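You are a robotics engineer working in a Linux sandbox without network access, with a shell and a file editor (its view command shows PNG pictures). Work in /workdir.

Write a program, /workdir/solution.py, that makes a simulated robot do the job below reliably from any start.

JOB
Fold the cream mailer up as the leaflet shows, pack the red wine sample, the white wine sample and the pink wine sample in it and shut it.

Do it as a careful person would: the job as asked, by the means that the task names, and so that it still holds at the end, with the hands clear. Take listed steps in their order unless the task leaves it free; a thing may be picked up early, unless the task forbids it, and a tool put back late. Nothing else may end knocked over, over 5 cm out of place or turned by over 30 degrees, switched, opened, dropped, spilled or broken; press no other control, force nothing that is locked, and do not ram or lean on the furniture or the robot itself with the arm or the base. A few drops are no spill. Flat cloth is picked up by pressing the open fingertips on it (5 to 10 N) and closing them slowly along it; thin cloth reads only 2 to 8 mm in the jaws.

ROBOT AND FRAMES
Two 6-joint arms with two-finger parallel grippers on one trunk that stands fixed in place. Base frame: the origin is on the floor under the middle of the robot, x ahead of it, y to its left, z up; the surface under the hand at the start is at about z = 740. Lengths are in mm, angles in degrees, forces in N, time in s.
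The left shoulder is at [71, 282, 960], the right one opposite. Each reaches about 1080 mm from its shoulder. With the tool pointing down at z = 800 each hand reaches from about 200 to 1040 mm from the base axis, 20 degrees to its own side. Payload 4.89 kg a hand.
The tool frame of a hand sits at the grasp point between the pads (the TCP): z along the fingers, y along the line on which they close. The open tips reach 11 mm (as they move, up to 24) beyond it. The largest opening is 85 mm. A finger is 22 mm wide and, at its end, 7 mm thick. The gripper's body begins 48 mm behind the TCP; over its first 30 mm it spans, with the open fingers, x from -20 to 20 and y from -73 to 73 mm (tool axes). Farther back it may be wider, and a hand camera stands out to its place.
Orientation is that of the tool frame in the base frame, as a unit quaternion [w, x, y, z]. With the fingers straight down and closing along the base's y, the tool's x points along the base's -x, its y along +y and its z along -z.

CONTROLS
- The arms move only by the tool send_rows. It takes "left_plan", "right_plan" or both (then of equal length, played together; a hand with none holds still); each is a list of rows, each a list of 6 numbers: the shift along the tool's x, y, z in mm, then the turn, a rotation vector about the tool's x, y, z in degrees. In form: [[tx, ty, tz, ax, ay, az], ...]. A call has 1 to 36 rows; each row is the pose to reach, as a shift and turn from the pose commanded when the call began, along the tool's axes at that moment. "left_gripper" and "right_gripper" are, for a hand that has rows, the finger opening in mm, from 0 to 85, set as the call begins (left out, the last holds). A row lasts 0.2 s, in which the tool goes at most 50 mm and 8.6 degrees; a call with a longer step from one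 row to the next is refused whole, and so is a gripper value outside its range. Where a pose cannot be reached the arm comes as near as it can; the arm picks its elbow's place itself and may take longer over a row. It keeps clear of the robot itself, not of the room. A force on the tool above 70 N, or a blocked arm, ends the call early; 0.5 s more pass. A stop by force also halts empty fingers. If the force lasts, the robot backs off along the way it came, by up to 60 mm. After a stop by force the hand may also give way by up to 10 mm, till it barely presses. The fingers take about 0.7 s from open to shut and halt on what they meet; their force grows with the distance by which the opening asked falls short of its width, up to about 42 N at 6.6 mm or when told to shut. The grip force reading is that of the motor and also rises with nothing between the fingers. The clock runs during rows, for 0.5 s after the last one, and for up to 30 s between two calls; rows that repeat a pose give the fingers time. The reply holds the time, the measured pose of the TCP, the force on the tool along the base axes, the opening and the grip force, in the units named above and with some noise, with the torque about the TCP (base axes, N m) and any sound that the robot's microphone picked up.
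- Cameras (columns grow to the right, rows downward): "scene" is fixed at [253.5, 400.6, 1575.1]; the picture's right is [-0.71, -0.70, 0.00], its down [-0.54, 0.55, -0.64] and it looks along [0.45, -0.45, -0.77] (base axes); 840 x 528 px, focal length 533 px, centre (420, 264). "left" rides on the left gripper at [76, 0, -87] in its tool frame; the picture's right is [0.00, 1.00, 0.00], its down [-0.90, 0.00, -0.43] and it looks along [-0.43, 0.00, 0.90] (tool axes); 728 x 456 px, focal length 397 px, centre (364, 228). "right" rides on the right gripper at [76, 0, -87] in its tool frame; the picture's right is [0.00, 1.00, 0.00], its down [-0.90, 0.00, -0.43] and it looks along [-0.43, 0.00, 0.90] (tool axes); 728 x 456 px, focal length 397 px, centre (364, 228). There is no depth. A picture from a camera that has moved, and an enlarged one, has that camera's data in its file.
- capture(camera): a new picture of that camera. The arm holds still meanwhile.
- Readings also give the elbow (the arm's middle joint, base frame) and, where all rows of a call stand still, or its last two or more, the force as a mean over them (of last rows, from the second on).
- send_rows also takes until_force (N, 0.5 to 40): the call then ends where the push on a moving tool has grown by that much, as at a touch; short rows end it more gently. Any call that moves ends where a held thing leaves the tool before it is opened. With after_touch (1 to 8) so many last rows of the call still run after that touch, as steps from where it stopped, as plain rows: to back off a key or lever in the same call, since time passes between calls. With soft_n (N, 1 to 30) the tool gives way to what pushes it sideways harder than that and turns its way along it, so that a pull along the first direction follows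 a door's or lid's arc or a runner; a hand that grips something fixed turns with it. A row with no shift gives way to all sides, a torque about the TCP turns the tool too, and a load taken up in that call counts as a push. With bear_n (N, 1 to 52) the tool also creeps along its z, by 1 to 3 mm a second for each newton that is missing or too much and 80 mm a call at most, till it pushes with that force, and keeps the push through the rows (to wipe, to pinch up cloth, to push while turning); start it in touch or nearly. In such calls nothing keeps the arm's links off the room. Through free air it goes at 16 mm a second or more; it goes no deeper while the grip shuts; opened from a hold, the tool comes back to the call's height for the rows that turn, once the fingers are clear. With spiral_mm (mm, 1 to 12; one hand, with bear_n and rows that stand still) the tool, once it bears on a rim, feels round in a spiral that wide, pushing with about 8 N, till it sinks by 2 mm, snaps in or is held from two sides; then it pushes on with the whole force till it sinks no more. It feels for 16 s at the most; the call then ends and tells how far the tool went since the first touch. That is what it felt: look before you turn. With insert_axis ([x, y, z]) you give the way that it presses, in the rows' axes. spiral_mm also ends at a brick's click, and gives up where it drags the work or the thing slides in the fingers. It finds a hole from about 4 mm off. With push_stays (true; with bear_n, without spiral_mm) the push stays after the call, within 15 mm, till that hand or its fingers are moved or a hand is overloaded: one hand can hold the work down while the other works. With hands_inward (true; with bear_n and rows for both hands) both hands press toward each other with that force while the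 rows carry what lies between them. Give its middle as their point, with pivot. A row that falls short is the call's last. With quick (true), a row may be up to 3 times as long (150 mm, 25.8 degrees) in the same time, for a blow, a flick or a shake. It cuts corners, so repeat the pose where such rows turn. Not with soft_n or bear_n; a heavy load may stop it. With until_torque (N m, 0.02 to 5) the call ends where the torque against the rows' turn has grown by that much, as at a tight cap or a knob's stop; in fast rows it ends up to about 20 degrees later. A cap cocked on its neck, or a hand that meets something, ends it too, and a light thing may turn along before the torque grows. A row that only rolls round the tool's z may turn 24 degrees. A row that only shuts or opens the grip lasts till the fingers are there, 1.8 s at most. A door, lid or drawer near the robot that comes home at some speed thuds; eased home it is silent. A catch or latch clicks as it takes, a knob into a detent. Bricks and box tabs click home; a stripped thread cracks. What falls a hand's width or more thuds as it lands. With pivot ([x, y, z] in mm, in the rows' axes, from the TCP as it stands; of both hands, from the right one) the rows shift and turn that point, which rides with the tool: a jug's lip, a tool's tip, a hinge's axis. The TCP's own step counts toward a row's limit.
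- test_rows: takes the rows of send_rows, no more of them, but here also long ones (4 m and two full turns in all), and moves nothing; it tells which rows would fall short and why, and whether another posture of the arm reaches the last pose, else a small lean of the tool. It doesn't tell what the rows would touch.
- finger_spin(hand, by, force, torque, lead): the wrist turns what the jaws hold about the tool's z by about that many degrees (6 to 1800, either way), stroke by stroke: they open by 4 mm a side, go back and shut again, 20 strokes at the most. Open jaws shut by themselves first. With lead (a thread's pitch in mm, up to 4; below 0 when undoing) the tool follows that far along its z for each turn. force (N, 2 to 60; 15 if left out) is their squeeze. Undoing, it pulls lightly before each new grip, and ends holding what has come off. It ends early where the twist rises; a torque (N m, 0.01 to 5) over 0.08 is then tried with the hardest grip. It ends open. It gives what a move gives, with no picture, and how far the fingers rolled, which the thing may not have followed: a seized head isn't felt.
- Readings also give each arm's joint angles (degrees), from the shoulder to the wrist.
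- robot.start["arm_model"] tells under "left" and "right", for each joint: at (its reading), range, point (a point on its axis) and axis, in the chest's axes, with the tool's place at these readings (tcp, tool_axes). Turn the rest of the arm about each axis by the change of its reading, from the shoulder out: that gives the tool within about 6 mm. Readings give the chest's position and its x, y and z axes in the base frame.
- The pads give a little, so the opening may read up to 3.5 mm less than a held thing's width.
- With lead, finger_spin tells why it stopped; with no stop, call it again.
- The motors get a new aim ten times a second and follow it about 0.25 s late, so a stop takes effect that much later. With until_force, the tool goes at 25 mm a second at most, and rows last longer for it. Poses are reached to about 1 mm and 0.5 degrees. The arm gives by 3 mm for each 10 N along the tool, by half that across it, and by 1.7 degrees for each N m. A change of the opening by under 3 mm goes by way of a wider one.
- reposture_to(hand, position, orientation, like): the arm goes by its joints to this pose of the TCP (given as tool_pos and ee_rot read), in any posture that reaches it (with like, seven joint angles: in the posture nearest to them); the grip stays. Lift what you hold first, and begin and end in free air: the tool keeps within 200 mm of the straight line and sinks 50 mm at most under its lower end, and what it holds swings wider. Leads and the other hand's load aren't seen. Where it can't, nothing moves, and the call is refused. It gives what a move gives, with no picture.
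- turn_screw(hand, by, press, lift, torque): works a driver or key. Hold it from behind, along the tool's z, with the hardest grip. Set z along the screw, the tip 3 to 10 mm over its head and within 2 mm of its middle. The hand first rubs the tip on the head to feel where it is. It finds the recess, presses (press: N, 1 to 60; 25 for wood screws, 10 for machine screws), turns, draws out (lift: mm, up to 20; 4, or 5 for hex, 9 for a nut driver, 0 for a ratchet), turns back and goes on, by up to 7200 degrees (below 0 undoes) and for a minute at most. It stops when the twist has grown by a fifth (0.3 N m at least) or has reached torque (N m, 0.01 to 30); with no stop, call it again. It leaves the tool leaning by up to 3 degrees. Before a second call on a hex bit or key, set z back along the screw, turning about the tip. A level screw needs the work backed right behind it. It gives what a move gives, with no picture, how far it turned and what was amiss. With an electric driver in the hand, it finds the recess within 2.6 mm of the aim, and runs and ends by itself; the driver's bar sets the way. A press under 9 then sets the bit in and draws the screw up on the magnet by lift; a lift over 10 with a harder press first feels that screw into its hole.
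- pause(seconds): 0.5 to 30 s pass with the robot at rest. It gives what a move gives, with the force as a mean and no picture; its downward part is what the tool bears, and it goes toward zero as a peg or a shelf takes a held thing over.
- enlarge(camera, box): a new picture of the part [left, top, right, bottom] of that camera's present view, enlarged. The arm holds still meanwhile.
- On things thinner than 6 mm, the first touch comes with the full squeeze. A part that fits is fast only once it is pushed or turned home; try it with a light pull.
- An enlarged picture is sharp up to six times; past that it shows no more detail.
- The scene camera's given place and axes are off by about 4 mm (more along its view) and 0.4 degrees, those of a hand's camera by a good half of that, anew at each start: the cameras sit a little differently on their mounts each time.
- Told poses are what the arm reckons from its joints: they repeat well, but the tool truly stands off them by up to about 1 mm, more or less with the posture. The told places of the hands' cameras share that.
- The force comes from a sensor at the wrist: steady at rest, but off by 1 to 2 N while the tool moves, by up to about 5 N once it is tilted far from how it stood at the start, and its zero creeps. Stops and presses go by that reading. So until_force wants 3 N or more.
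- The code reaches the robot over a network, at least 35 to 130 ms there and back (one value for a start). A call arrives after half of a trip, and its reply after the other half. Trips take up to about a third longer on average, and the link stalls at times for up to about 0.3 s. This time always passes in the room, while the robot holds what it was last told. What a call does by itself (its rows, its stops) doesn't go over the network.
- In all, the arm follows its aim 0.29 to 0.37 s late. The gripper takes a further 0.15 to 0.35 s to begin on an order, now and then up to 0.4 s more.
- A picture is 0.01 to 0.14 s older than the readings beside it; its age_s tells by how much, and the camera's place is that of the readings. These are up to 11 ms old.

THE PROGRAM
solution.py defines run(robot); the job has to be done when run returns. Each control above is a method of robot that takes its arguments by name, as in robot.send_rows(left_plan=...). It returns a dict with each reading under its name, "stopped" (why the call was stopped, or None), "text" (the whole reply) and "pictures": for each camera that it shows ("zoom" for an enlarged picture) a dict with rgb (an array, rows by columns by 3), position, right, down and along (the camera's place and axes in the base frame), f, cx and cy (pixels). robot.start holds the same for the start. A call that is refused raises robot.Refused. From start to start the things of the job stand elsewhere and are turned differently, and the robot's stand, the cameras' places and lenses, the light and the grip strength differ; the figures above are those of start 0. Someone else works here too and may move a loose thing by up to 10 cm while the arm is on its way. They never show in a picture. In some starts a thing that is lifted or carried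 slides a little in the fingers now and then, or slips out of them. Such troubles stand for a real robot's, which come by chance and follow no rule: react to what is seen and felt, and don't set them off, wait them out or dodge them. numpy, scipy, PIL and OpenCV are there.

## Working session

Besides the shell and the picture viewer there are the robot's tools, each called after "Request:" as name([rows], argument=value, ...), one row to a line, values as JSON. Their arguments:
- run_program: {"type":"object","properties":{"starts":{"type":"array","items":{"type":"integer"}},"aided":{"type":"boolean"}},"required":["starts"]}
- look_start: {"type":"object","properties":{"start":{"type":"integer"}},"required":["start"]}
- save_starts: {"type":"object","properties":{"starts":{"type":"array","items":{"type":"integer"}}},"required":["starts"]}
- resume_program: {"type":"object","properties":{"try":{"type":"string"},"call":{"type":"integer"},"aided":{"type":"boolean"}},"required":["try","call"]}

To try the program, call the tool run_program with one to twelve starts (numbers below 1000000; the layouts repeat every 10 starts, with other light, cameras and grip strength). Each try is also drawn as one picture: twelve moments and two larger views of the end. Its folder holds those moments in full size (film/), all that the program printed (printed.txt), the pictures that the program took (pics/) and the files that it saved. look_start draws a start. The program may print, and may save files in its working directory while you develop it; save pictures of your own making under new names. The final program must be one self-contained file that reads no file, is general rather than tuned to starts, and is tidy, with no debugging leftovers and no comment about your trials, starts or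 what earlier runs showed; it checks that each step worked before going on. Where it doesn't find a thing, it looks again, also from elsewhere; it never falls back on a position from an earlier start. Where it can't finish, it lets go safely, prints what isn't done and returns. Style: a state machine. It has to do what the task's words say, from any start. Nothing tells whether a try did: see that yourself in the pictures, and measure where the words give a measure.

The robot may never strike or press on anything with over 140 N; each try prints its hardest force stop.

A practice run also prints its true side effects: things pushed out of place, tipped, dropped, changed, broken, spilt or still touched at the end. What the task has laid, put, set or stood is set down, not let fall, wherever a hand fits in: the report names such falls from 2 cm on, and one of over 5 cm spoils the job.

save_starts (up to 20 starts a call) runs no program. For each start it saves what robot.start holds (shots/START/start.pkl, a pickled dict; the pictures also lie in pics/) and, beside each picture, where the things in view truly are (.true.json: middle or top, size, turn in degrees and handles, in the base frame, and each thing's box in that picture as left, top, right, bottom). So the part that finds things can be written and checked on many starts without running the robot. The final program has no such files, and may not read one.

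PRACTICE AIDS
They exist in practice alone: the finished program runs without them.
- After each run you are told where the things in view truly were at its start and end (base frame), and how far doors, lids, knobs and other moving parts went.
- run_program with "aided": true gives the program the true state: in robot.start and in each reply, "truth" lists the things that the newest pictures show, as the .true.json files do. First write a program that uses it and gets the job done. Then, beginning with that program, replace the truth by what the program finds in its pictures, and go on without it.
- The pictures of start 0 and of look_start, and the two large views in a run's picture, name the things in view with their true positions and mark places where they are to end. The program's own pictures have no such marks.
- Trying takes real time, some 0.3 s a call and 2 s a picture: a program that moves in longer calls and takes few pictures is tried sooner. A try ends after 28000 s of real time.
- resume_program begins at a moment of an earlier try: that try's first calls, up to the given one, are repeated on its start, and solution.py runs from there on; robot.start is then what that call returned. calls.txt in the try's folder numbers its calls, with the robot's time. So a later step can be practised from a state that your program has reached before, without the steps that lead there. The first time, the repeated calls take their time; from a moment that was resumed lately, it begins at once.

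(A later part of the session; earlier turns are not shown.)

Request:
run_program(starts=[30,31,32,39,35,43], aided=true)

```text
start 30: the program ran to its end; ended at 604 s after 311 calls; force stops 0; side effects: none; picture: runs/052_start30/film.png
truly, at the start (base frame, mm): cream mailer middle [753.0, -89.0, 741.0], turned -110.0 degrees; red wine sample middle [688.0, 323.0, 748.0], turned -172.0 degrees; cream mailer inside top [756.0, -90.0, 743.0], turned -110.0 degrees; white wine sample middle [891.0, 257.0, 748.0], turned -151.0 degrees; pink wine sample middle [807.0, -398.0, 748.0], turned 158.0 degrees; cream mailer right front ear middle [625.0, -176.0, 741.0], turned to -0.0 degrees (shut 90.0, open 0.0); cream mailer right wall top middle [694.0, -250.0, 741.0], turned to 0.0 degrees (shut 90.0, open 0.0); cream mailer left front ear middle [712.0, 60.0, 741.0], turned to -0.0 degrees (shut 90.0, open 0.0); cream mailer right inner wall middle [681.0, -283.0, 741.0], turned to 0.0 degrees (shut 90.0, open 0.0); cream mailer right outer wall middle [706.0, -217.0, 741.0], turned to -0.0 degrees (shut 90.0, open 0.0); cream mailer front wall middle [667.0, -58.0, 741.0], turned to 0.0 degrees (shut 90.0, open 0.0); cream mailer left inner wall middle [824.0, 106.0, 741.0], turned to 0.0 degrees (shut 90.0, open 0.0); cream mailer left wall top middle [812.0, 72.0, 741.0], turned to 0.0 degrees (shut 90.0, open 0.0); cream mailer right back ear middle [793.0, -238.0, 741.0], turned to 0.0 degrees (shut 90.0, open 0.0); cream mailer left outer wall middle [799.0, 39.0, 741.0], turned to -0.0 degrees (shut 90.0, open 0.0); cream mailer back wall middle [838.0, -120.0, 741.0], turned to -0.0 degrees (shut 90.0, open 0.0)
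truly, at the end (base frame, mm): cream mailer left wall top middle [696.0, 40.0, 806.0], turned to 90.6 degrees (shut 90.0, open 0.0); cream mailer right wall top middle [701.0, -160.0, 806.0], turned to 92.8 degrees (shut 90.0, open 0.0); cream mailer left lid wing middle [697.0, 32.0, 780.0], turned to 89.1 degrees (shut 90.0, open 0.0); cream mailer right lid wing middle [702.0, -152.0, 780.0], turned to 89.1 degrees (shut 90.0, open 0.0); cream mailer left outer wall middle [695.0, 43.0, 774.0], turned to 89.6 degrees (shut 90.0, open 0.0); cream mailer right outer wall middle [701.0, -164.0, 774.0], turned to 89.6 degrees (shut 90.0, open 0.0); cream mailer left inner wall middle [696.0, 36.0, 774.0], turned to 88.8 degrees (shut 90.0, open 0.0); cream mailer right inner wall middle [701.0, -156.0, 774.0], turned to 86.6 degrees (shut 90.0, open 0.0); cream mailer lid middle [699.0, -60.0, 804.0], turned to 91.7 degrees (shut 90.0, open 0.0); cream mailer front wall middle [640.0, -62.0, 774.0], turned to 90.0 degrees (shut 90.0, open 0.0); cream mailer tuck flap middle [643.0, -62.0, 773.0], turned to 87.9 degrees (shut 90.0, open 0.0); cream mailer back wall middle [756.0, -59.0, 774.0], turned to 90.4 degrees (shut 90.0, open 0.0)
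truly, parts that move: cream mailer right front ear turns from 90 (shut) to 0 (open) degrees: -0 at the start, -3 to 158.9 on the way, 89.5 at the end; cream mailer right wall top turns from 90 (shut) to 0 (open) degrees: 0 at the start, 0 to 99.2 on the way, 92.8 at the end; cream mailer left front ear turns from 90 (shut) to 0 (open) degrees: -0 at the start, -3 to 160.6 on the way, 89.5 at the end; cream mailer right inner wall turns from 90 (shut) to 0 (open) degrees: 0 at the start, 0 to 108.2 on the way, 86.6 at the end; cream mailer right outer wall turns from 90 (shut) to 0 (open) degrees: -0 at the start, -0 to 93 on the way, 89.6 at the end; cream mailer front wall turns from 90 (shut) to 0 (open) degrees: 0 at the start, 0 to 136.3 on the way, 90 at the end; cream mailer left inner wall turns from 90 (shut) to 0 (open) degrees: 0 at the start, 0 to 110.1 on the way, 88.8 at the end; cream mailer left wall top turns from 90 (shut) to 0 (open) degrees: 0 at the start, 0 to 92 on the way, 90.6 at the end
The mailer is folded, packed and shut.

start 31: the program ran to its end; ended at 582 s after 309 calls; force stops 0; side effects: none; picture: runs/052_start31/film.png
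truly, at the start (base frame, mm): cream mailer middle [736.0, -152.0, 741.0], turned -91.0 degrees; red wine sample middle [775.0, 181.0, 748.0], turned 91.0 degrees; cream mailer inside top [740.0, -152.0, 743.0], turned -91.0 degrees; white wine sample middle [949.0, 209.0, 748.0], turned -85.0 degrees; pink wine sample middle [802.0, -473.0, 748.0], turned -7.0 degrees; cream mailer right inner wall middle [732.0, -359.0, 741.0], turned to 0.0 degrees (shut 90.0, open 0.0); cream mailer right wall top middle [733.0, -324.0, 741.0], turned to 0.0 degrees (shut 90.0, open 0.0); cream mailer right front ear middle [644.0, -276.0, 741.0], turned to -0.0 degrees (shut 90.0, open 0.0); cream mailer right outer wall middle [733.0, -288.0, 741.0], turned to -0.0 degrees (shut 90.0, open 0.0); cream mailer left inner wall middle [739.0, 55.0, 741.0], turned to 0.0 degrees (shut 90.0, open 0.0); cream mailer right back ear middle [823.0, -279.0, 741.0], turned to 0.0 degrees (shut 90.0, open 0.0); cream mailer left wall top middle [738.0, 20.0, 741.0], turned to 0.0 degrees (shut 90.0, open 0.0); cream mailer front wall middle [645.0, -150.0, 741.0], turned to 0.0 degrees (shut 90.0, open 0.0); cream mailer left front ear middle [648.0, -24.0, 741.0], turned to -0.0 degrees (shut 90.0, open 0.0); cream mailer left outer wall middle [738.0, -16.0, 741.0], turned to -0.0 degrees (shut 90.0, open 0.0); cream mailer back wall middle [827.0, -153.0, 741.0], turned to -0.0 degrees (shut 90.0, open 0.0)
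truly, at the end (base frame, mm): cream mailer left wall top middle [695.0, 50.0, 807.0], turned to 88.5 degrees (shut 90.0, open 0.0); cream mailer right wall top middle [697.0, -151.0, 806.0], turned to 93.2 degrees (shut 90.0, open 0.0); cream mailer left lid wing middle [698.0, 42.0, 780.0], turned to 89.1 degrees (shut 90.0, open 0.0); cream mailer left outer wall middle [695.0, 53.0, 774.0], turned to 89.6 degrees (shut 90.0, open 0.0); cream mailer left inner wall middle [695.0, 46.0, 775.0], turned to 90.8 degrees (shut 90.0, open 0.0); cream mailer right lid wing middle [699.0, -143.0, 780.0], turned to 89.1 degrees (shut 90.0, open 0.0); cream mailer right outer wall middle [697.0, -154.0, 774.0], turned to 89.6 degrees (shut 90.0, open 0.0); cream mailer right inner wall middle [697.0, -147.0, 774.0], turned to 86.1 degrees (shut 90.0, open 0.0); cream mailer lid middle [698.0, -50.0, 804.0], turned to 92.8 degrees (shut 90.0, open 0.0); cream mailer front wall middle [638.0, -51.0, 774.0], turned to 90.8 degrees (shut 90.0, open 0.0); cream mailer tuck flap middle [641.0, -51.0, 773.0], turned to 86.7 degrees (shut 90.0, open 0.0); cream mailer back wall middle [755.0, -50.0, 774.0], turned to 89.5 degrees (shut 90.0, open 0.0)
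truly, parts that move: cream mailer right inner wall turns from 90 (shut) to 0 (open) degrees: 0 at the start, 0 to 108.5 on the way, 86.1 at the end; cream mailer right wall top turns from 90 (shut) to 0 (open) degrees: 0 at the start, 0 to 99.2 on the way, 93.2 at the end; cream mailer right front ear turns from 90 (shut) to 0 (open) degrees: -0 at the start, -3.4 to 158 on the way, 89.5 at the end; cream mailer right outer wall turns from 90 (shut) to 0 (open) degrees: -0 at the start, -0 to 91.2 on the way, 89.6 at the end; cream mailer left inner wall turns from 90 (shut) to 0 (open) degrees: 0 at the start, 0 to 111.6 on the way, 90.8 at the end; cream mailer right back ear turns from 90 (shut) to 0 (open) degrees: 0 at the start, -0.2 to 153.6 on the way, 89.5 at the end; cream mailer left wall top turns from 90 (shut) to 0 (open) degrees: 0 at the start, 0 to 89.9 on the way, 88.5 at the end; cream mailer front wall turns from 90 (shut) to 0 (open) degrees: 0 at the start, 0 to 136.5 on the way, 90.8 at the end
The mailer is folded, packed and shut.

start 32: the program ran to its end; ended at 629 s after 336 calls; force stops 0; side effects: none; picture: runs/052_start32/film.png
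truly, at the start (base frame, mm): cream mailer middle [756.0, 189.0, 741.0], turned -65.0 degrees; red wine sample middle [731.0, 492.0, 748.0], turned 166.0 degrees; cream mailer inside top [760.0, 191.0, 743.0], turned -65.0 degrees; white wine sample middle [895.0, 527.0, 748.0], turned -65.0 degrees; pink wine sample middle [846.0, -188.0, 748.0], turned -47.0 degrees; cream mailer right front ear middle [729.0, 37.0, 741.0], turned to -0.0 degrees (shut 90.0, open 0.0); cream mailer front wall middle [674.0, 150.0, 741.0], turned to 0.0 degrees (shut 90.0, open 0.0); cream mailer left inner wall middle [668.0, 377.0, 741.0], turned to 0.0 degrees (shut 90.0, open 0.0); cream mailer right outer wall middle [814.0, 66.0, 741.0], turned to -0.0 degrees (shut 90.0, open 0.0); cream mailer right wall top middle [829.0, 34.0, 741.0], turned to 0.0 degrees (shut 90.0, open 0.0); cream mailer right inner wall middle [844.0, 2.0, 741.0], turned to 0.0 degrees (shut 90.0, open 0.0); cream mailer left wall top middle [683.0, 345.0, 741.0], turned to 0.0 degrees (shut 90.0, open 0.0); cream mailer left front ear middle [621.0, 265.0, 741.0], turned to -0.0 degrees (shut 90.0, open 0.0); cream mailer left outer wall middle [698.0, 312.0, 741.0], turned to -0.0 degrees (shut 90.0, open 0.0); cream mailer right back ear middle [891.0, 114.0, 741.0], turned to 0.0 degrees (shut 90.0, open 0.0); cream mailer left back ear middle [783.0, 341.0, 741.0], turned to 0.0 degrees (shut 90.0, open 0.0)
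truly, at the end (base frame, mm): cream mailer middle [693.0, 48.0, 741.0], turned -89.0 degrees; cream mailer left wall top middle [691.0, 148.0, 806.0], turned to 93.0 degrees (shut 90.0, open 0.0); cream mailer right wall top middle [696.0, -53.0, 806.0], turned to 92.0 degrees (shut 90.0, open 0.0); cream mailer left lid wing middle [697.0, 140.0, 780.0], turned to 89.1 degrees (shut 90.0, open 0.0); cream mailer right lid wing middle [701.0, -45.0, 780.0], turned to 89.1 degrees (shut 90.0, open 0.0); cream mailer right front ear middle [662.0, -53.0, 774.0], turned to 89.5 degrees (shut 90.0, open 0.0); cream mailer left outer wall middle [691.0, 151.0, 774.0], turned to 89.6 degrees (shut 90.0, open 0.0); cream mailer left front ear middle [657.0, 147.0, 774.0], turned to 89.5 degrees (shut 90.0, open 0.0); cream mailer right outer wall middle [696.0, -56.0, 774.0], turned to 89.6 degrees (shut 90.0, open 0.0); cream mailer left inner wall middle [691.0, 144.0, 774.0], turned to 86.4 degrees (shut 90.0, open 0.0); cream mailer right inner wall middle [696.0, -49.0, 774.0], turned to 87.4 degrees (shut 90.0, open 0.0); cream mailer lid middle [698.0, 48.0, 804.0], turned to 95.2 degrees (shut 90.0, open 0.0); cream mailer front wall middle [633.0, 46.0, 774.0], turned to 87.3 degrees (shut 90.0, open 0.0); cream mailer tuck flap middle [640.0, 46.0, 773.0], turned to 83.9 degrees (shut 90.0, open 0.0); cream mailer back wall middle [754.0, 49.0, 774.0], turned to 87.1 degrees (shut 90.0, open 0.0)
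truly, parts that move: cream mailer right front ear turns from 90 (shut) to 0 (open) degrees: -0 at the start, -3.8 to 159.4 on the way, 89.5 at the end; cream mailer front wall turns from 90 (shut) to 0 (open) degrees: 0 at the start, 0 to 136.7 on the way, 87.3 at the end; cream mailer left inner wall turns from 90 (shut) to 0 (open) degrees: 0 at the start, 0 to 105.4 on the way, 86.4 at the end; cream mailer right outer wall turns from 90 (shut) to 0 (open) degrees: -0 at the start, -0 to 93.3 on the way, 89.6 at the end; cream mailer right wall top turns from 90 (shut) to 0 (open) degrees: 0 at the start, 0 to 96.6 on the way, 92 at the end; cream mailer right inner wall turns from 90 (shut) to 0 (open) degrees: 0 at the start, 0 to 103.6 on the way, 87.4 at the end; cream mailer left wall top turns from 90 (shut) to 0 (open) degrees: 0 at the start, 0 to 99.3 on the way, 93 at the end; cream mailer left front ear turns from 90 (shut) to 0 (open) degrees: -0 at the start, -3.8 to 158.3 on the way, 89.5 at the end
The mailer is folded, packed and shut.

start 39: the program ran to its end; ended at 662 s after 332 calls; force stops 0; side effects: none; picture: runs/052_start39/film.png
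truly, at the start (base frame, mm): cream mailer middle [836.0, 54.0, 741.0], turned 55.0 degrees; red wine sample middle [878.0, 386.0, 748.0], turned 83.0 degrees; cream mailer inside top [832.0, 56.0, 743.0], turned 55.0 degrees; white wine sample middle [773.0, 548.0, 748.0], turned 139.0 degrees; pink wine sample middle [780.0, -266.0, 748.0], turned 85.0 degrees; cream mailer left inner wall middle [718.0, -116.0, 741.0], turned to 0.0 degrees (shut 90.0, open 0.0); cream mailer left wall top middle [738.0, -87.0, 741.0], turned to 0.0 degrees (shut 90.0, open 0.0); cream mailer left back ear middle [690.0, 2.0, 741.0], turned to 0.0 degrees (shut 90.0, open 0.0); cream mailer left outer wall middle [758.0, -58.0, 741.0], turned to -0.0 degrees (shut 90.0, open 0.0); cream mailer left lid wing middle [621.0, 62.0, 741.0], turned to 0.0 degrees (shut 90.0, open 0.0); cream mailer right lid wing middle [753.0, 253.0, 741.0], turned to 0.0 degrees (shut 90.0, open 0.0); cream mailer tuck flap middle [617.0, 206.0, 741.0], turned to -0.0 degrees (shut 90.0, open 0.0); cream mailer left front ear middle [838.0, -101.0, 741.0], turned to -0.0 degrees (shut 90.0, open 0.0); cream mailer lid middle [687.0, 157.0, 741.0], turned to -0.0 degrees (shut 90.0, open 0.0); cream mailer back wall middle [761.0, 106.0, 741.0], turned to -0.0 degrees (shut 90.0, open 0.0); cream mailer right back ear middle [834.0, 209.0, 741.0], turned to 0.0 degrees (shut 90.0, open 0.0)
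truly, at the end (base frame, mm): cream mailer left wall top middle [693.0, 109.0, 807.0], turned to 87.5 degrees (shut 90.0, open 0.0); cream mailer right wall top middle [699.0, -91.0, 807.0], turned to 89.0 degrees (shut 90.0, open 0.0); cream mailer left lid wing middle [695.0, 102.0, 781.0], turned to 89.1 degrees (shut 90.0, open 0.0); cream mailer right lid wing middle [701.0, -83.0, 781.0], turned to 89.1 degrees (shut 90.0, open 0.0); cream mailer left outer wall middle [693.0, 113.0, 774.0], turned to 89.6 degrees (shut 90.0, open 0.0); cream mailer left inner wall middle [693.0, 105.0, 775.0], turned to 91.8 degrees (shut 90.0, open 0.0); cream mailer right outer wall middle [699.0, -94.0, 774.0], turned to 89.6 degrees (shut 90.0, open 0.0); cream mailer right inner wall middle [699.0, -87.0, 775.0], turned to 90.4 degrees (shut 90.0, open 0.0); cream mailer lid middle [698.0, 9.0, 805.0], turned to 91.8 degrees (shut 90.0, open 0.0); cream mailer tuck flap middle [641.0, 7.0, 775.0], turned to 87.8 degrees (shut 90.0, open 0.0); cream mailer front wall middle [638.0, 7.0, 774.0], turned to 90.8 degrees (shut 90.0, open 0.0); cream mailer back wall middle [755.0, 11.0, 774.0], turned to 89.2 degrees (shut 90.0, open 0.0)
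truly, parts that move: cream mailer left inner wall turns from 90 (shut) to 0 (open) degrees: 0 at the start, 0 to 108.7 on the way, 91.8 at the end; cream mailer left wall top turns from 90 (shut) to 0 (open) degrees: 0 at the start, 0 to 99 on the way, 87.5 at the end; cream mailer left back ear turns from 90 (shut) to 0 (open) degrees: 0 at the start, -0.5 to 154.1 on the way, 89.5 at the end; cream mailer left outer wall turns from 90 (shut) to 0 (open) degrees: -0 at the start, -0 to 93.3 on the way, 89.6 at the end; cream mailer left lid wing turns from 90 (shut) to 0 (open) degrees: 0 at the start, 0 to 167.9 on the way, 89.1 at the end; cream mailer right lid wing turns from 90 (shut) to 0 (open) degrees: 0 at the start, 0 to 165.9 on the way, 89.1 at the end; cream mailer tuck flap turns from 90 (shut) to 0 (open) degrees: -0 at the start, -0.1 to 122.2 on the way, 87.8 at the end; cream mailer left front ear turns from 90 (shut) to 0 (open) degrees: -0 at the start, -2.1 to 160.8 on the way, 89.5 at the end
The mailer is folded, packed and shut.

start 35: the program ran to its end; ended at 685 s after 365 calls; force stops 0; side effects: none; picture: runs/052_start35/film.png
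truly, at the start (base frame, mm): cream mailer middle [861.0, -40.0, 741.0], turned 129.0 degrees; red wine sample middle [803.0, 346.0, 748.0], turned 163.0 degrees; cream mailer inside top [858.0, -42.0, 743.0], turned 129.0 degrees; white wine sample middle [1100.0, 302.0, 748.0], turned 71.0 degrees; pink wine sample middle [822.0, -421.0, 748.0], turned -74.0 degrees; cream mailer tuck flap middle [654.0, -208.0, 741.0], turned to -0.0 degrees (shut 90.0, open 0.0); cream mailer lid middle [721.0, -154.0, 741.0], turned to -0.0 degrees (shut 90.0, open 0.0); cream mailer left lid wing middle [794.0, -244.0, 741.0], turned to 0.0 degrees (shut 90.0, open 0.0); cream mailer right lid wing middle [647.0, -64.0, 741.0], turned to 0.0 degrees (shut 90.0, open 0.0); cream mailer back wall middle [790.0, -97.0, 741.0], turned to -0.0 degrees (shut 90.0, open 0.0); cream mailer left back ear middle [871.0, -194.0, 741.0], turned to 0.0 degrees (shut 90.0, open 0.0); cream mailer right inner wall middle [730.0, 121.0, 741.0], turned to 0.0 degrees (shut 90.0, open 0.0); cream mailer right back ear middle [712.0, 1.0, 741.0], turned to 0.0 degrees (shut 90.0, open 0.0); cream mailer right wall top middle [752.0, 94.0, 741.0], turned to 0.0 degrees (shut 90.0, open 0.0); cream mailer right front ear middle [851.0, 114.0, 741.0], turned to -0.0 degrees (shut 90.0, open 0.0); cream mailer right outer wall middle [775.0, 66.0, 741.0], turned to -0.0 degrees (shut 90.0, open 0.0)
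truly, at the end (base frame, mm): cream mailer right wall top middle [731.0, -110.0, 806.0], turned to 91.0 degrees (shut 90.0, open 0.0); cream mailer left wall top middle [729.0, 90.0, 807.0], turned to 87.3 degrees (shut 90.0, open 0.0); cream mailer right lid wing middle [733.0, -102.0, 782.0], turned to 89.0 degrees (shut 90.0, open 0.0); cream mailer left lid wing middle [732.0, 83.0, 782.0], turned to 89.0 degrees (shut 90.0, open 0.0); cream mailer right outer wall middle [731.0, -113.0, 774.0], turned to 89.6 degrees (shut 90.0, open 0.0); cream mailer left outer wall middle [729.0, 94.0, 774.0], turned to 89.6 degrees (shut 90.0, open 0.0); cream mailer left inner wall middle [729.0, 87.0, 775.0], turned to 92.1 degrees (shut 90.0, open 0.0); cream mailer right inner wall middle [731.0, -106.0, 774.0], turned to 88.4 degrees (shut 90.0, open 0.0); cream mailer lid middle [733.0, -10.0, 806.0], turned to 91.6 degrees (shut 90.0, open 0.0); cream mailer tuck flap middle [675.0, -10.0, 776.0], turned to 88.0 degrees (shut 90.0, open 0.0); cream mailer front wall middle [672.0, -10.0, 774.0], turned to 90.8 degrees (shut 90.0, open 0.0); cream mailer back wall middle [789.0, -9.0, 774.0], turned to 89.1 degrees (shut 90.0, open 0.0)
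truly, parts that move: cream mailer tuck flap turns from 90 (shut) to 0 (open) degrees: -0 at the start, -0.6 to 116.8 on the way, 88 at the end; cream mailer lid turns from 90 (shut) to 0 (open) degrees: -0 at the start, -2.6 to 91.6 on the way, 91.6 at the end; cream mailer left lid wing turns from 90 (shut) to 0 (open) degrees: 0 at the start, 0 to 167.6 on the way, 89 at the end; cream mailer right lid wing turns from 90 (shut) to 0 (open) degrees: 0 at the start, 0 to 168.4 on the way, 89 at the end; cream mailer back wall turns from 90 (shut) to 0 (open) degrees: -0 at the start, -0 to 135.1 on the way, 89.1 at the end; cream mailer left back ear turns from 90 (shut) to 0 (open) degrees: 0 at the start, -1.4 to 155 on the way, 89.5 at the end; cream mailer right inner wall turns from 90 (shut) to 0 (open) degrees: 0 at the start, 0 to 109.9 on the way, 88.4 at the end; cream mailer right back ear turns from 90 (shut) to 0 (open) degrees: 0 at the start, -1.3 to 155 on the way, 89.5 at the end
The mailer is folded, packed and shut.

start 43: the program ran to its end; ended at 571 s after 310 calls; force stops 0; side effects: none; picture: runs/052_start43/film.png
truly, at the start (base frame, mm): cream mailer middle [714.0, 83.0, 741.0], turned -84.0 degrees; red wine sample middle [801.0, 374.0, 748.0], turned -155.0 degrees; cream mailer inside top [718.0, 84.0, 743.0], turned -84.0 degrees; white wine sample middle [1004.0, 289.0, 748.0], turned -152.0 degrees; pink wine sample middle [980.0, -104.0, 748.0], turned -32.0 degrees; cream mailer left inner wall middle [691.0, 289.0, 741.0], turned to 0.0 degrees (shut 90.0, open 0.0); cream mailer left wall top middle [695.0, 254.0, 741.0], turned to 0.0 degrees (shut 90.0, open 0.0); cream mailer left outer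 wall middle [699.0, 218.0, 741.0], turned to -0.0 degrees (shut 90.0, open 0.0); cream mailer left front ear middle [611.0, 198.0, 741.0], turned to -0.0 degrees (shut 90.0, open 0.0); cream mailer right inner wall middle [737.0, -123.0, 741.0], turned to 0.0 degrees (shut 90.0, open 0.0); cream mailer right front ear middle [639.0, -52.0, 741.0], turned to -0.0 degrees (shut 90.0, open 0.0); cream mailer right wall top middle [734.0, -88.0, 741.0], turned to 0.0 degrees (shut 90.0, open 0.0); cream mailer right outer wall middle [730.0, -52.0, 741.0], turned to -0.0 degrees (shut 90.0, open 0.0); cream mailer left back ear middle [789.0, 218.0, 741.0], turned to 0.0 degrees (shut 90.0, open 0.0); cream mailer right back ear middle [818.0, -32.0, 741.0], turned to 0.0 degrees (shut 90.0, open 0.0); cream mailer left lid wing middle [881.0, 219.0, 741.0], turned to 0.0 degrees (shut 90.0, open 0.0)
truly, at the end (base frame, mm): cream mailer left wall top middle [694.0, 119.0, 807.0], turned to 88.7 degrees (shut 90.0, open 0.0); cream mailer right wall top middle [700.0, -81.0, 807.0], turned to 89.2 degrees (shut 90.0, open 0.0); cream mailer left lid wing middle [697.0, 111.0, 782.0], turned to 89.0 degrees (shut 90.0, open 0.0); cream mailer right lid wing middle [702.0, -73.0, 782.0], turned to 89.0 degrees (shut 90.0, open 0.0); cream mailer left outer wall middle [694.0, 122.0, 774.0], turned to 89.6 degrees (shut 90.0, open 0.0); cream mailer right outer wall middle [700.0, -85.0, 774.0], turned to 89.6 degrees (shut 90.0, open 0.0); cream mailer left inner wall middle [694.0, 115.0, 775.0], turned to 90.7 degrees (shut 90.0, open 0.0); cream mailer right inner wall middle [700.0, -78.0, 775.0], turned to 90.2 degrees (shut 90.0, open 0.0); cream mailer lid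 middle [700.0, 19.0, 806.0], turned to 91.9 degrees (shut 90.0, open 0.0); cream mailer tuck flap middle [642.0, 17.0, 776.0], turned to 87.7 degrees (shut 90.0, open 0.0); cream mailer front wall middle [639.0, 17.0, 774.0], turned to 90.8 degrees (shut 90.0, open 0.0); cream mailer back wall middle [756.0, 21.0, 774.0], turned to 88.7 degrees (shut 90.0, open 0.0)
truly, parts that move: cream mailer left inner wall turns from 90 (shut) to 0 (open) degrees: 0 at the start, 0 to 104.3 on the way, 90.7 at the end; cream mailer left wall top turns from 90 (shut) to 0 (open) degrees: 0 at the start, 0 to 99.3 on the way, 88.7 at the end; cream mailer left outer wall turns from 90 (shut) to 0 (open) degrees: -0 at the start, -0 to 92.8 on the way, 89.6 at the end; cream mailer left front ear turns from 90 (shut) to 0 (open) degrees: -0 at the start, -4.3 to 158.7 on the way, 89.5 at the end; cream mailer right inner wall turns from 90 (shut) to 0 (open) degrees: 0 at the start, 0 to 110.6 on the way, 90.2 at the end; cream mailer right front ear turns from 90 (shut) to 0 (open) degrees: -0 at the start, -4.3 to 157.6 on the way, 89.5 at the end; cream mailer right wall top turns from 90 (shut) to 0 (open) degrees: 0 at the start, 0 to 91.5 on the way, 89.2 at the end; cream mailer right outer wall turns from 90 (shut) to 0 (open) degrees: -0 at the start, -0 to 93.2 on the way, 89.6 at the end
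The mailer is folded, packed and shut.
```

```bash
cd /workdir/dev; python3 sm.py 052 2>&1 | tail -60; cat mk.sh; wc -l core.py eyes.py bench.py st.py pk.py lid.py job.py
```

```text
052_start30 Fmax (39, '159lock_wall') clicks 4 maxerr 1.5 red(63. 5.7 11. -1) white(-65.2 4.2 11. 2) pink(-1.1 6.4 11. 1) bw=89/90 fw=93/90 lid=94/92 lw=82/89 lwt=91/91 rw=88/89 rwt=91/93 tf=88/88
     move_aside@20
052_start31 Fmax (39, '172lock_wall') clicks 4 maxerr 4.5 red(62.9 4.1 11. 0) white(-62.3 0.5 11. 1) pink(0.8 3.3 11. 0) bw=87/90 fw=92/91 lid=96/93 lw=84/89 lwt=91/88 rw=84/89 rwt=91/93 tf=88/87
     move_aside@20
052_start32 Fmax (39, '183lock_wall') clicks 4 maxerr 4.4 red(65.6 6.2 11. 2) white(-65.7 3.8 11. 1) pink(0.4 3.9 11. 0) bw=85/87 fw=88/87 lid=98/95 lw=84/89 lwt=91/93 rw=84/89 rwt=91/92 tf=88/84
     move_aside@20 | turn_blank@41
052_start35 Fmax (35, '193lock_wall') clicks 4 maxerr 1.4 red(64.7 4.5 11. 2) white(-66.3 5.8 11. -6) pink(-1.4 2.7 11. 0) bw=88/89 fw=94/91 lid=94/92 lw=82/89 lwt=91/87 rw=86/89 rwt=91/91 tf=88/88
     turn_blank@13 | move_aside@252
052_start39 Fmax (36, '181lock_wall') clicks 4 maxerr 3.4 red(63. 4.6 11. -1) white(-62.1 4.8 11. 1) pink(1. 5.7 11. 0) bw=87/89 fw=92/91 lid=96/92 lw=82/89 lwt=91/88 rw=80/89 rwt=91/89 tf=88/88
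     move_aside@20 | turn_blank@27
052_start43 Fmax (39, '173lock_wall') clicks 4 maxerr 4.7 red(62.9 2.4 11. -1) white(-62.3 1.4 11. 0) pink(-1.3 0.5 11. 0) bw=86/89 fw=92/91 lid=96/92 lw=84/89 lwt=91/89 rw=88/89 rwt=91/89 tf=88/88
     move_aside@20
#!/bin/bash
cd /workdir/dev; cat "$@" > ../solution.py; python3 -m py_compile ../solution.py
  177 core.py
  330 eyes.py
  128 bench.py
  305 st.py
  170 pk.py
  106 lid.py
  229 job.py
 1445 total
```

```bash
cd /workdir/dev; cat core.py
```

```text
import re
from collections import Counter

import cv2
import numpy as np
from scipy import ndimage
from scipy.optimize import least_squares
from scipy.spatial import KDTree
from scipy.spatial.transform import Rotation

X, Y, Z = np.eye(3)
LEFT, RIGHT = -1, 1
NAME = {LEFT: 'left', RIGHT: 'right'}
TABLE = 740.0
inv = np.linalg.inv


def vec(*a):
    return np.array(a, float)


def unit(v):
    v = np.asarray(v, float)
    return v / np.linalg.norm(v)


def sind(a):
    return np.sin(np.radians(a))


def cosd(a):
    return np.cos(np.radians(a))


def turn(axis, degrees):
    return Rotation.from_rotvec(unit(axis) * np.radians(degrees)).as_matrix()


def pose(position, rotation=np.eye(3)):
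    matrix = np.eye(4)
    matrix[:3, :3], matrix[:3, 3] = rotation, position
    return matrix


def apply(matrix, points):
    return np.asarray(points, float) @ matrix[:3, :3].T + matrix[:3, 3]


def axes(z, x):
    """Tool axes with the fingers along z and the camera as nearly toward x as can be."""
    z = unit(z)
    x = unit(np.asarray(x, float) - z * np.dot(x, z))
    return np.c_[x, np.cross(z, x), z]


def tip_length(gap):
    """How far the fingertips stand beyond the TCP at this opening."""
    return np.sqrt(57.5 ** 2 - (gap / 2 - 5.5) ** 2) - 33.0


def blend(a, b, share, tip=vec(0, 0, 20)):
    """A pose between a and b, such that the point `tip` keeps to a straight line."""
    step = Rotation.from_matrix(a[:3, :3].T @ b[:3, :3]).as_rotvec() * share
    rotation = a[:3, :3] @ Rotation.from_rotvec(step).as_matrix()
    return pose(apply(a, tip) * (1 - share) + apply(b, tip) * share - rotation @ tip, rotation)


def apart(a, b):
    """Distance (mm) and angle (degrees) between two poses."""
    return (np.linalg.norm(a[:3, 3] - b[:3, 3]),
            np.degrees(Rotation.from_matrix(a[:3, :3].T @ b[:3, :3]).magnitude()))


def heading_of(matrix):
    return np.degrees(np.arctan2(matrix[1, 0], matrix[0, 0]))


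class Setback(Exception):
    """A step did not come out as it should."""


def require(condition, trouble):
    if not condition:
        raise Setback(trouble)


# ---------------------------------------------------------------- the arms

class Arms:
    """Plays lists of tool poses (base frame) on one or both arms."""

    def __init__(self, robot):
        self.robot = robot
        self.reply = robot.start
        self.carrying = None
        self.pressing = set()
        self.clicks = 0
        self.aim = {side: self.measured(side) for side in NAME}

    def read(self, side, what):
        return np.asarray(self.reply[f'{NAME[side]}_{what}'], float)

    def gap(self, side):
        return min(float(self.read(side, 'finger_gap')), 85)

    def measured(self, side):
        w, x, y, z = self.read(side, 'ee_rot')
        return pose(self.read(side, 'tool_pos'), Rotation.from_quat([x, y, z, w]).as_matrix())

    def steps(self, paths, speed):
        """Cuts the paths into rows of at most `speed` mm; waypoints are passed together."""
        now = {side: self.aim[side] for side in paths}
        rows = {side: [] for side in paths}
        for i in range(max(map(len, paths.values()))):
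            goal = {side: path[min(i, len(path) - 1)] for side, path in paths.items()}
            gaps = np.array([apart(now[side], goal[side]) for side in paths])
            count = max(1, int(np.ceil((gaps / (speed, 8.0)).max() - 1e-6)))
            for side in paths:
                rows[side] += [blend(now[side], goal[side], (k + 1) / count) for k in range(count)]
            now = goal
        return rows

    def plan(self, side, poses):
        moves = [inv(self.aim[side]) @ p for p in poses]
        return {NAME[side] + '_plan': [np.r_[m[:3, 3], Rotation.from_matrix(m[:3, :3]).as_rotvec(degrees=True)].tolist()
                                       for m in moves]}

    def reaches(self, side, path):
        return 'every row is in reach' in self.robot.test_rows(**self.plan(side, path))['text']

    def send(self, **call):
        self.reply = self.robot.send_rows(**call)
        self.clicks += self.reply['text'].count('click')

    def play(self, paths, grips=None, speed=42, rest=0, strict=True, **options):
        """Runs the paths, and stands still for `rest` rows. Tells whether they ended early in a way that is allowed:
        at a touch that was asked for or, unless strict, at the end of the arm's reach."""
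        rows = {side: r + r[-1:] * rest for side, r in self.steps(paths, speed).items()}
        while any(rows.values()):
            call = {NAME[side] + '_gripper': float(gap) for side, gap in (grips or {}).items()}
            for side in rows:
                call.update(self.plan(side, rows[side][:36]))
            self.send(**call, **options)
            grips, stop, text = None, self.reply['stopped'] or '', self.reply['text']
            meant = {side: rows.get(side, [self.aim[side]]) for side in NAME if side in rows or side not in self.pressing}
            for side in meant if stop else rows:
                exact = not stop and 'out of reach' not in text and 'bear_n' not in options
                self.aim[side] = meant[side][:36][-1] if exact else self.measured(side)
            if 'left the tool' in stop and not self.carrying:
                # Fingers that spring back from a press read as a lost hold: go on from there.
                row = int(re.search(r'in row (\d+)', text).group(1))
                rows = self.steps({side: r[min(row, len(r) - 1):] for side, r in meant.items()}, speed)
            elif 'as was asked' in stop or 'out of reach' in text and not strict:
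                return True
            else:
                require(not stop, f'a move was stopped: {stop}')
                require('out of reach' not in text, 'a pose was out of reach')
                rows = {side: r[36:] for side, r in rows.items()}
        return False

    def move(self, side, path, grip=None, **options):
        return self.play({side: path}, None if grip is None else {side: grip}, **options)

    def shifted(self, side, shift):
        return pose(shift) @ self.aim[side]

    def press(self, side, force):
        """Bears straight down with this force, and keeps it up till the hand is moved again."""
        down = (self.aim[side][:3, :3].T @ -Z).tolist()
        self.pressing.add(side)
        self.move(side, [self.aim[side]] * 8, bear_n=force, insert_axis=down, push_stays=True)

    def unpress(self, side, lift=20):
        """Lifts a pressing hand clear. Its commanded pose lay deeper than the measured one, so that is read anew."""
        self.pressing.discard(side)
        self.move(side, [self.shifted(side, lift * Z)], speed=10)
        self.aim[side] = self.measured(side)
```

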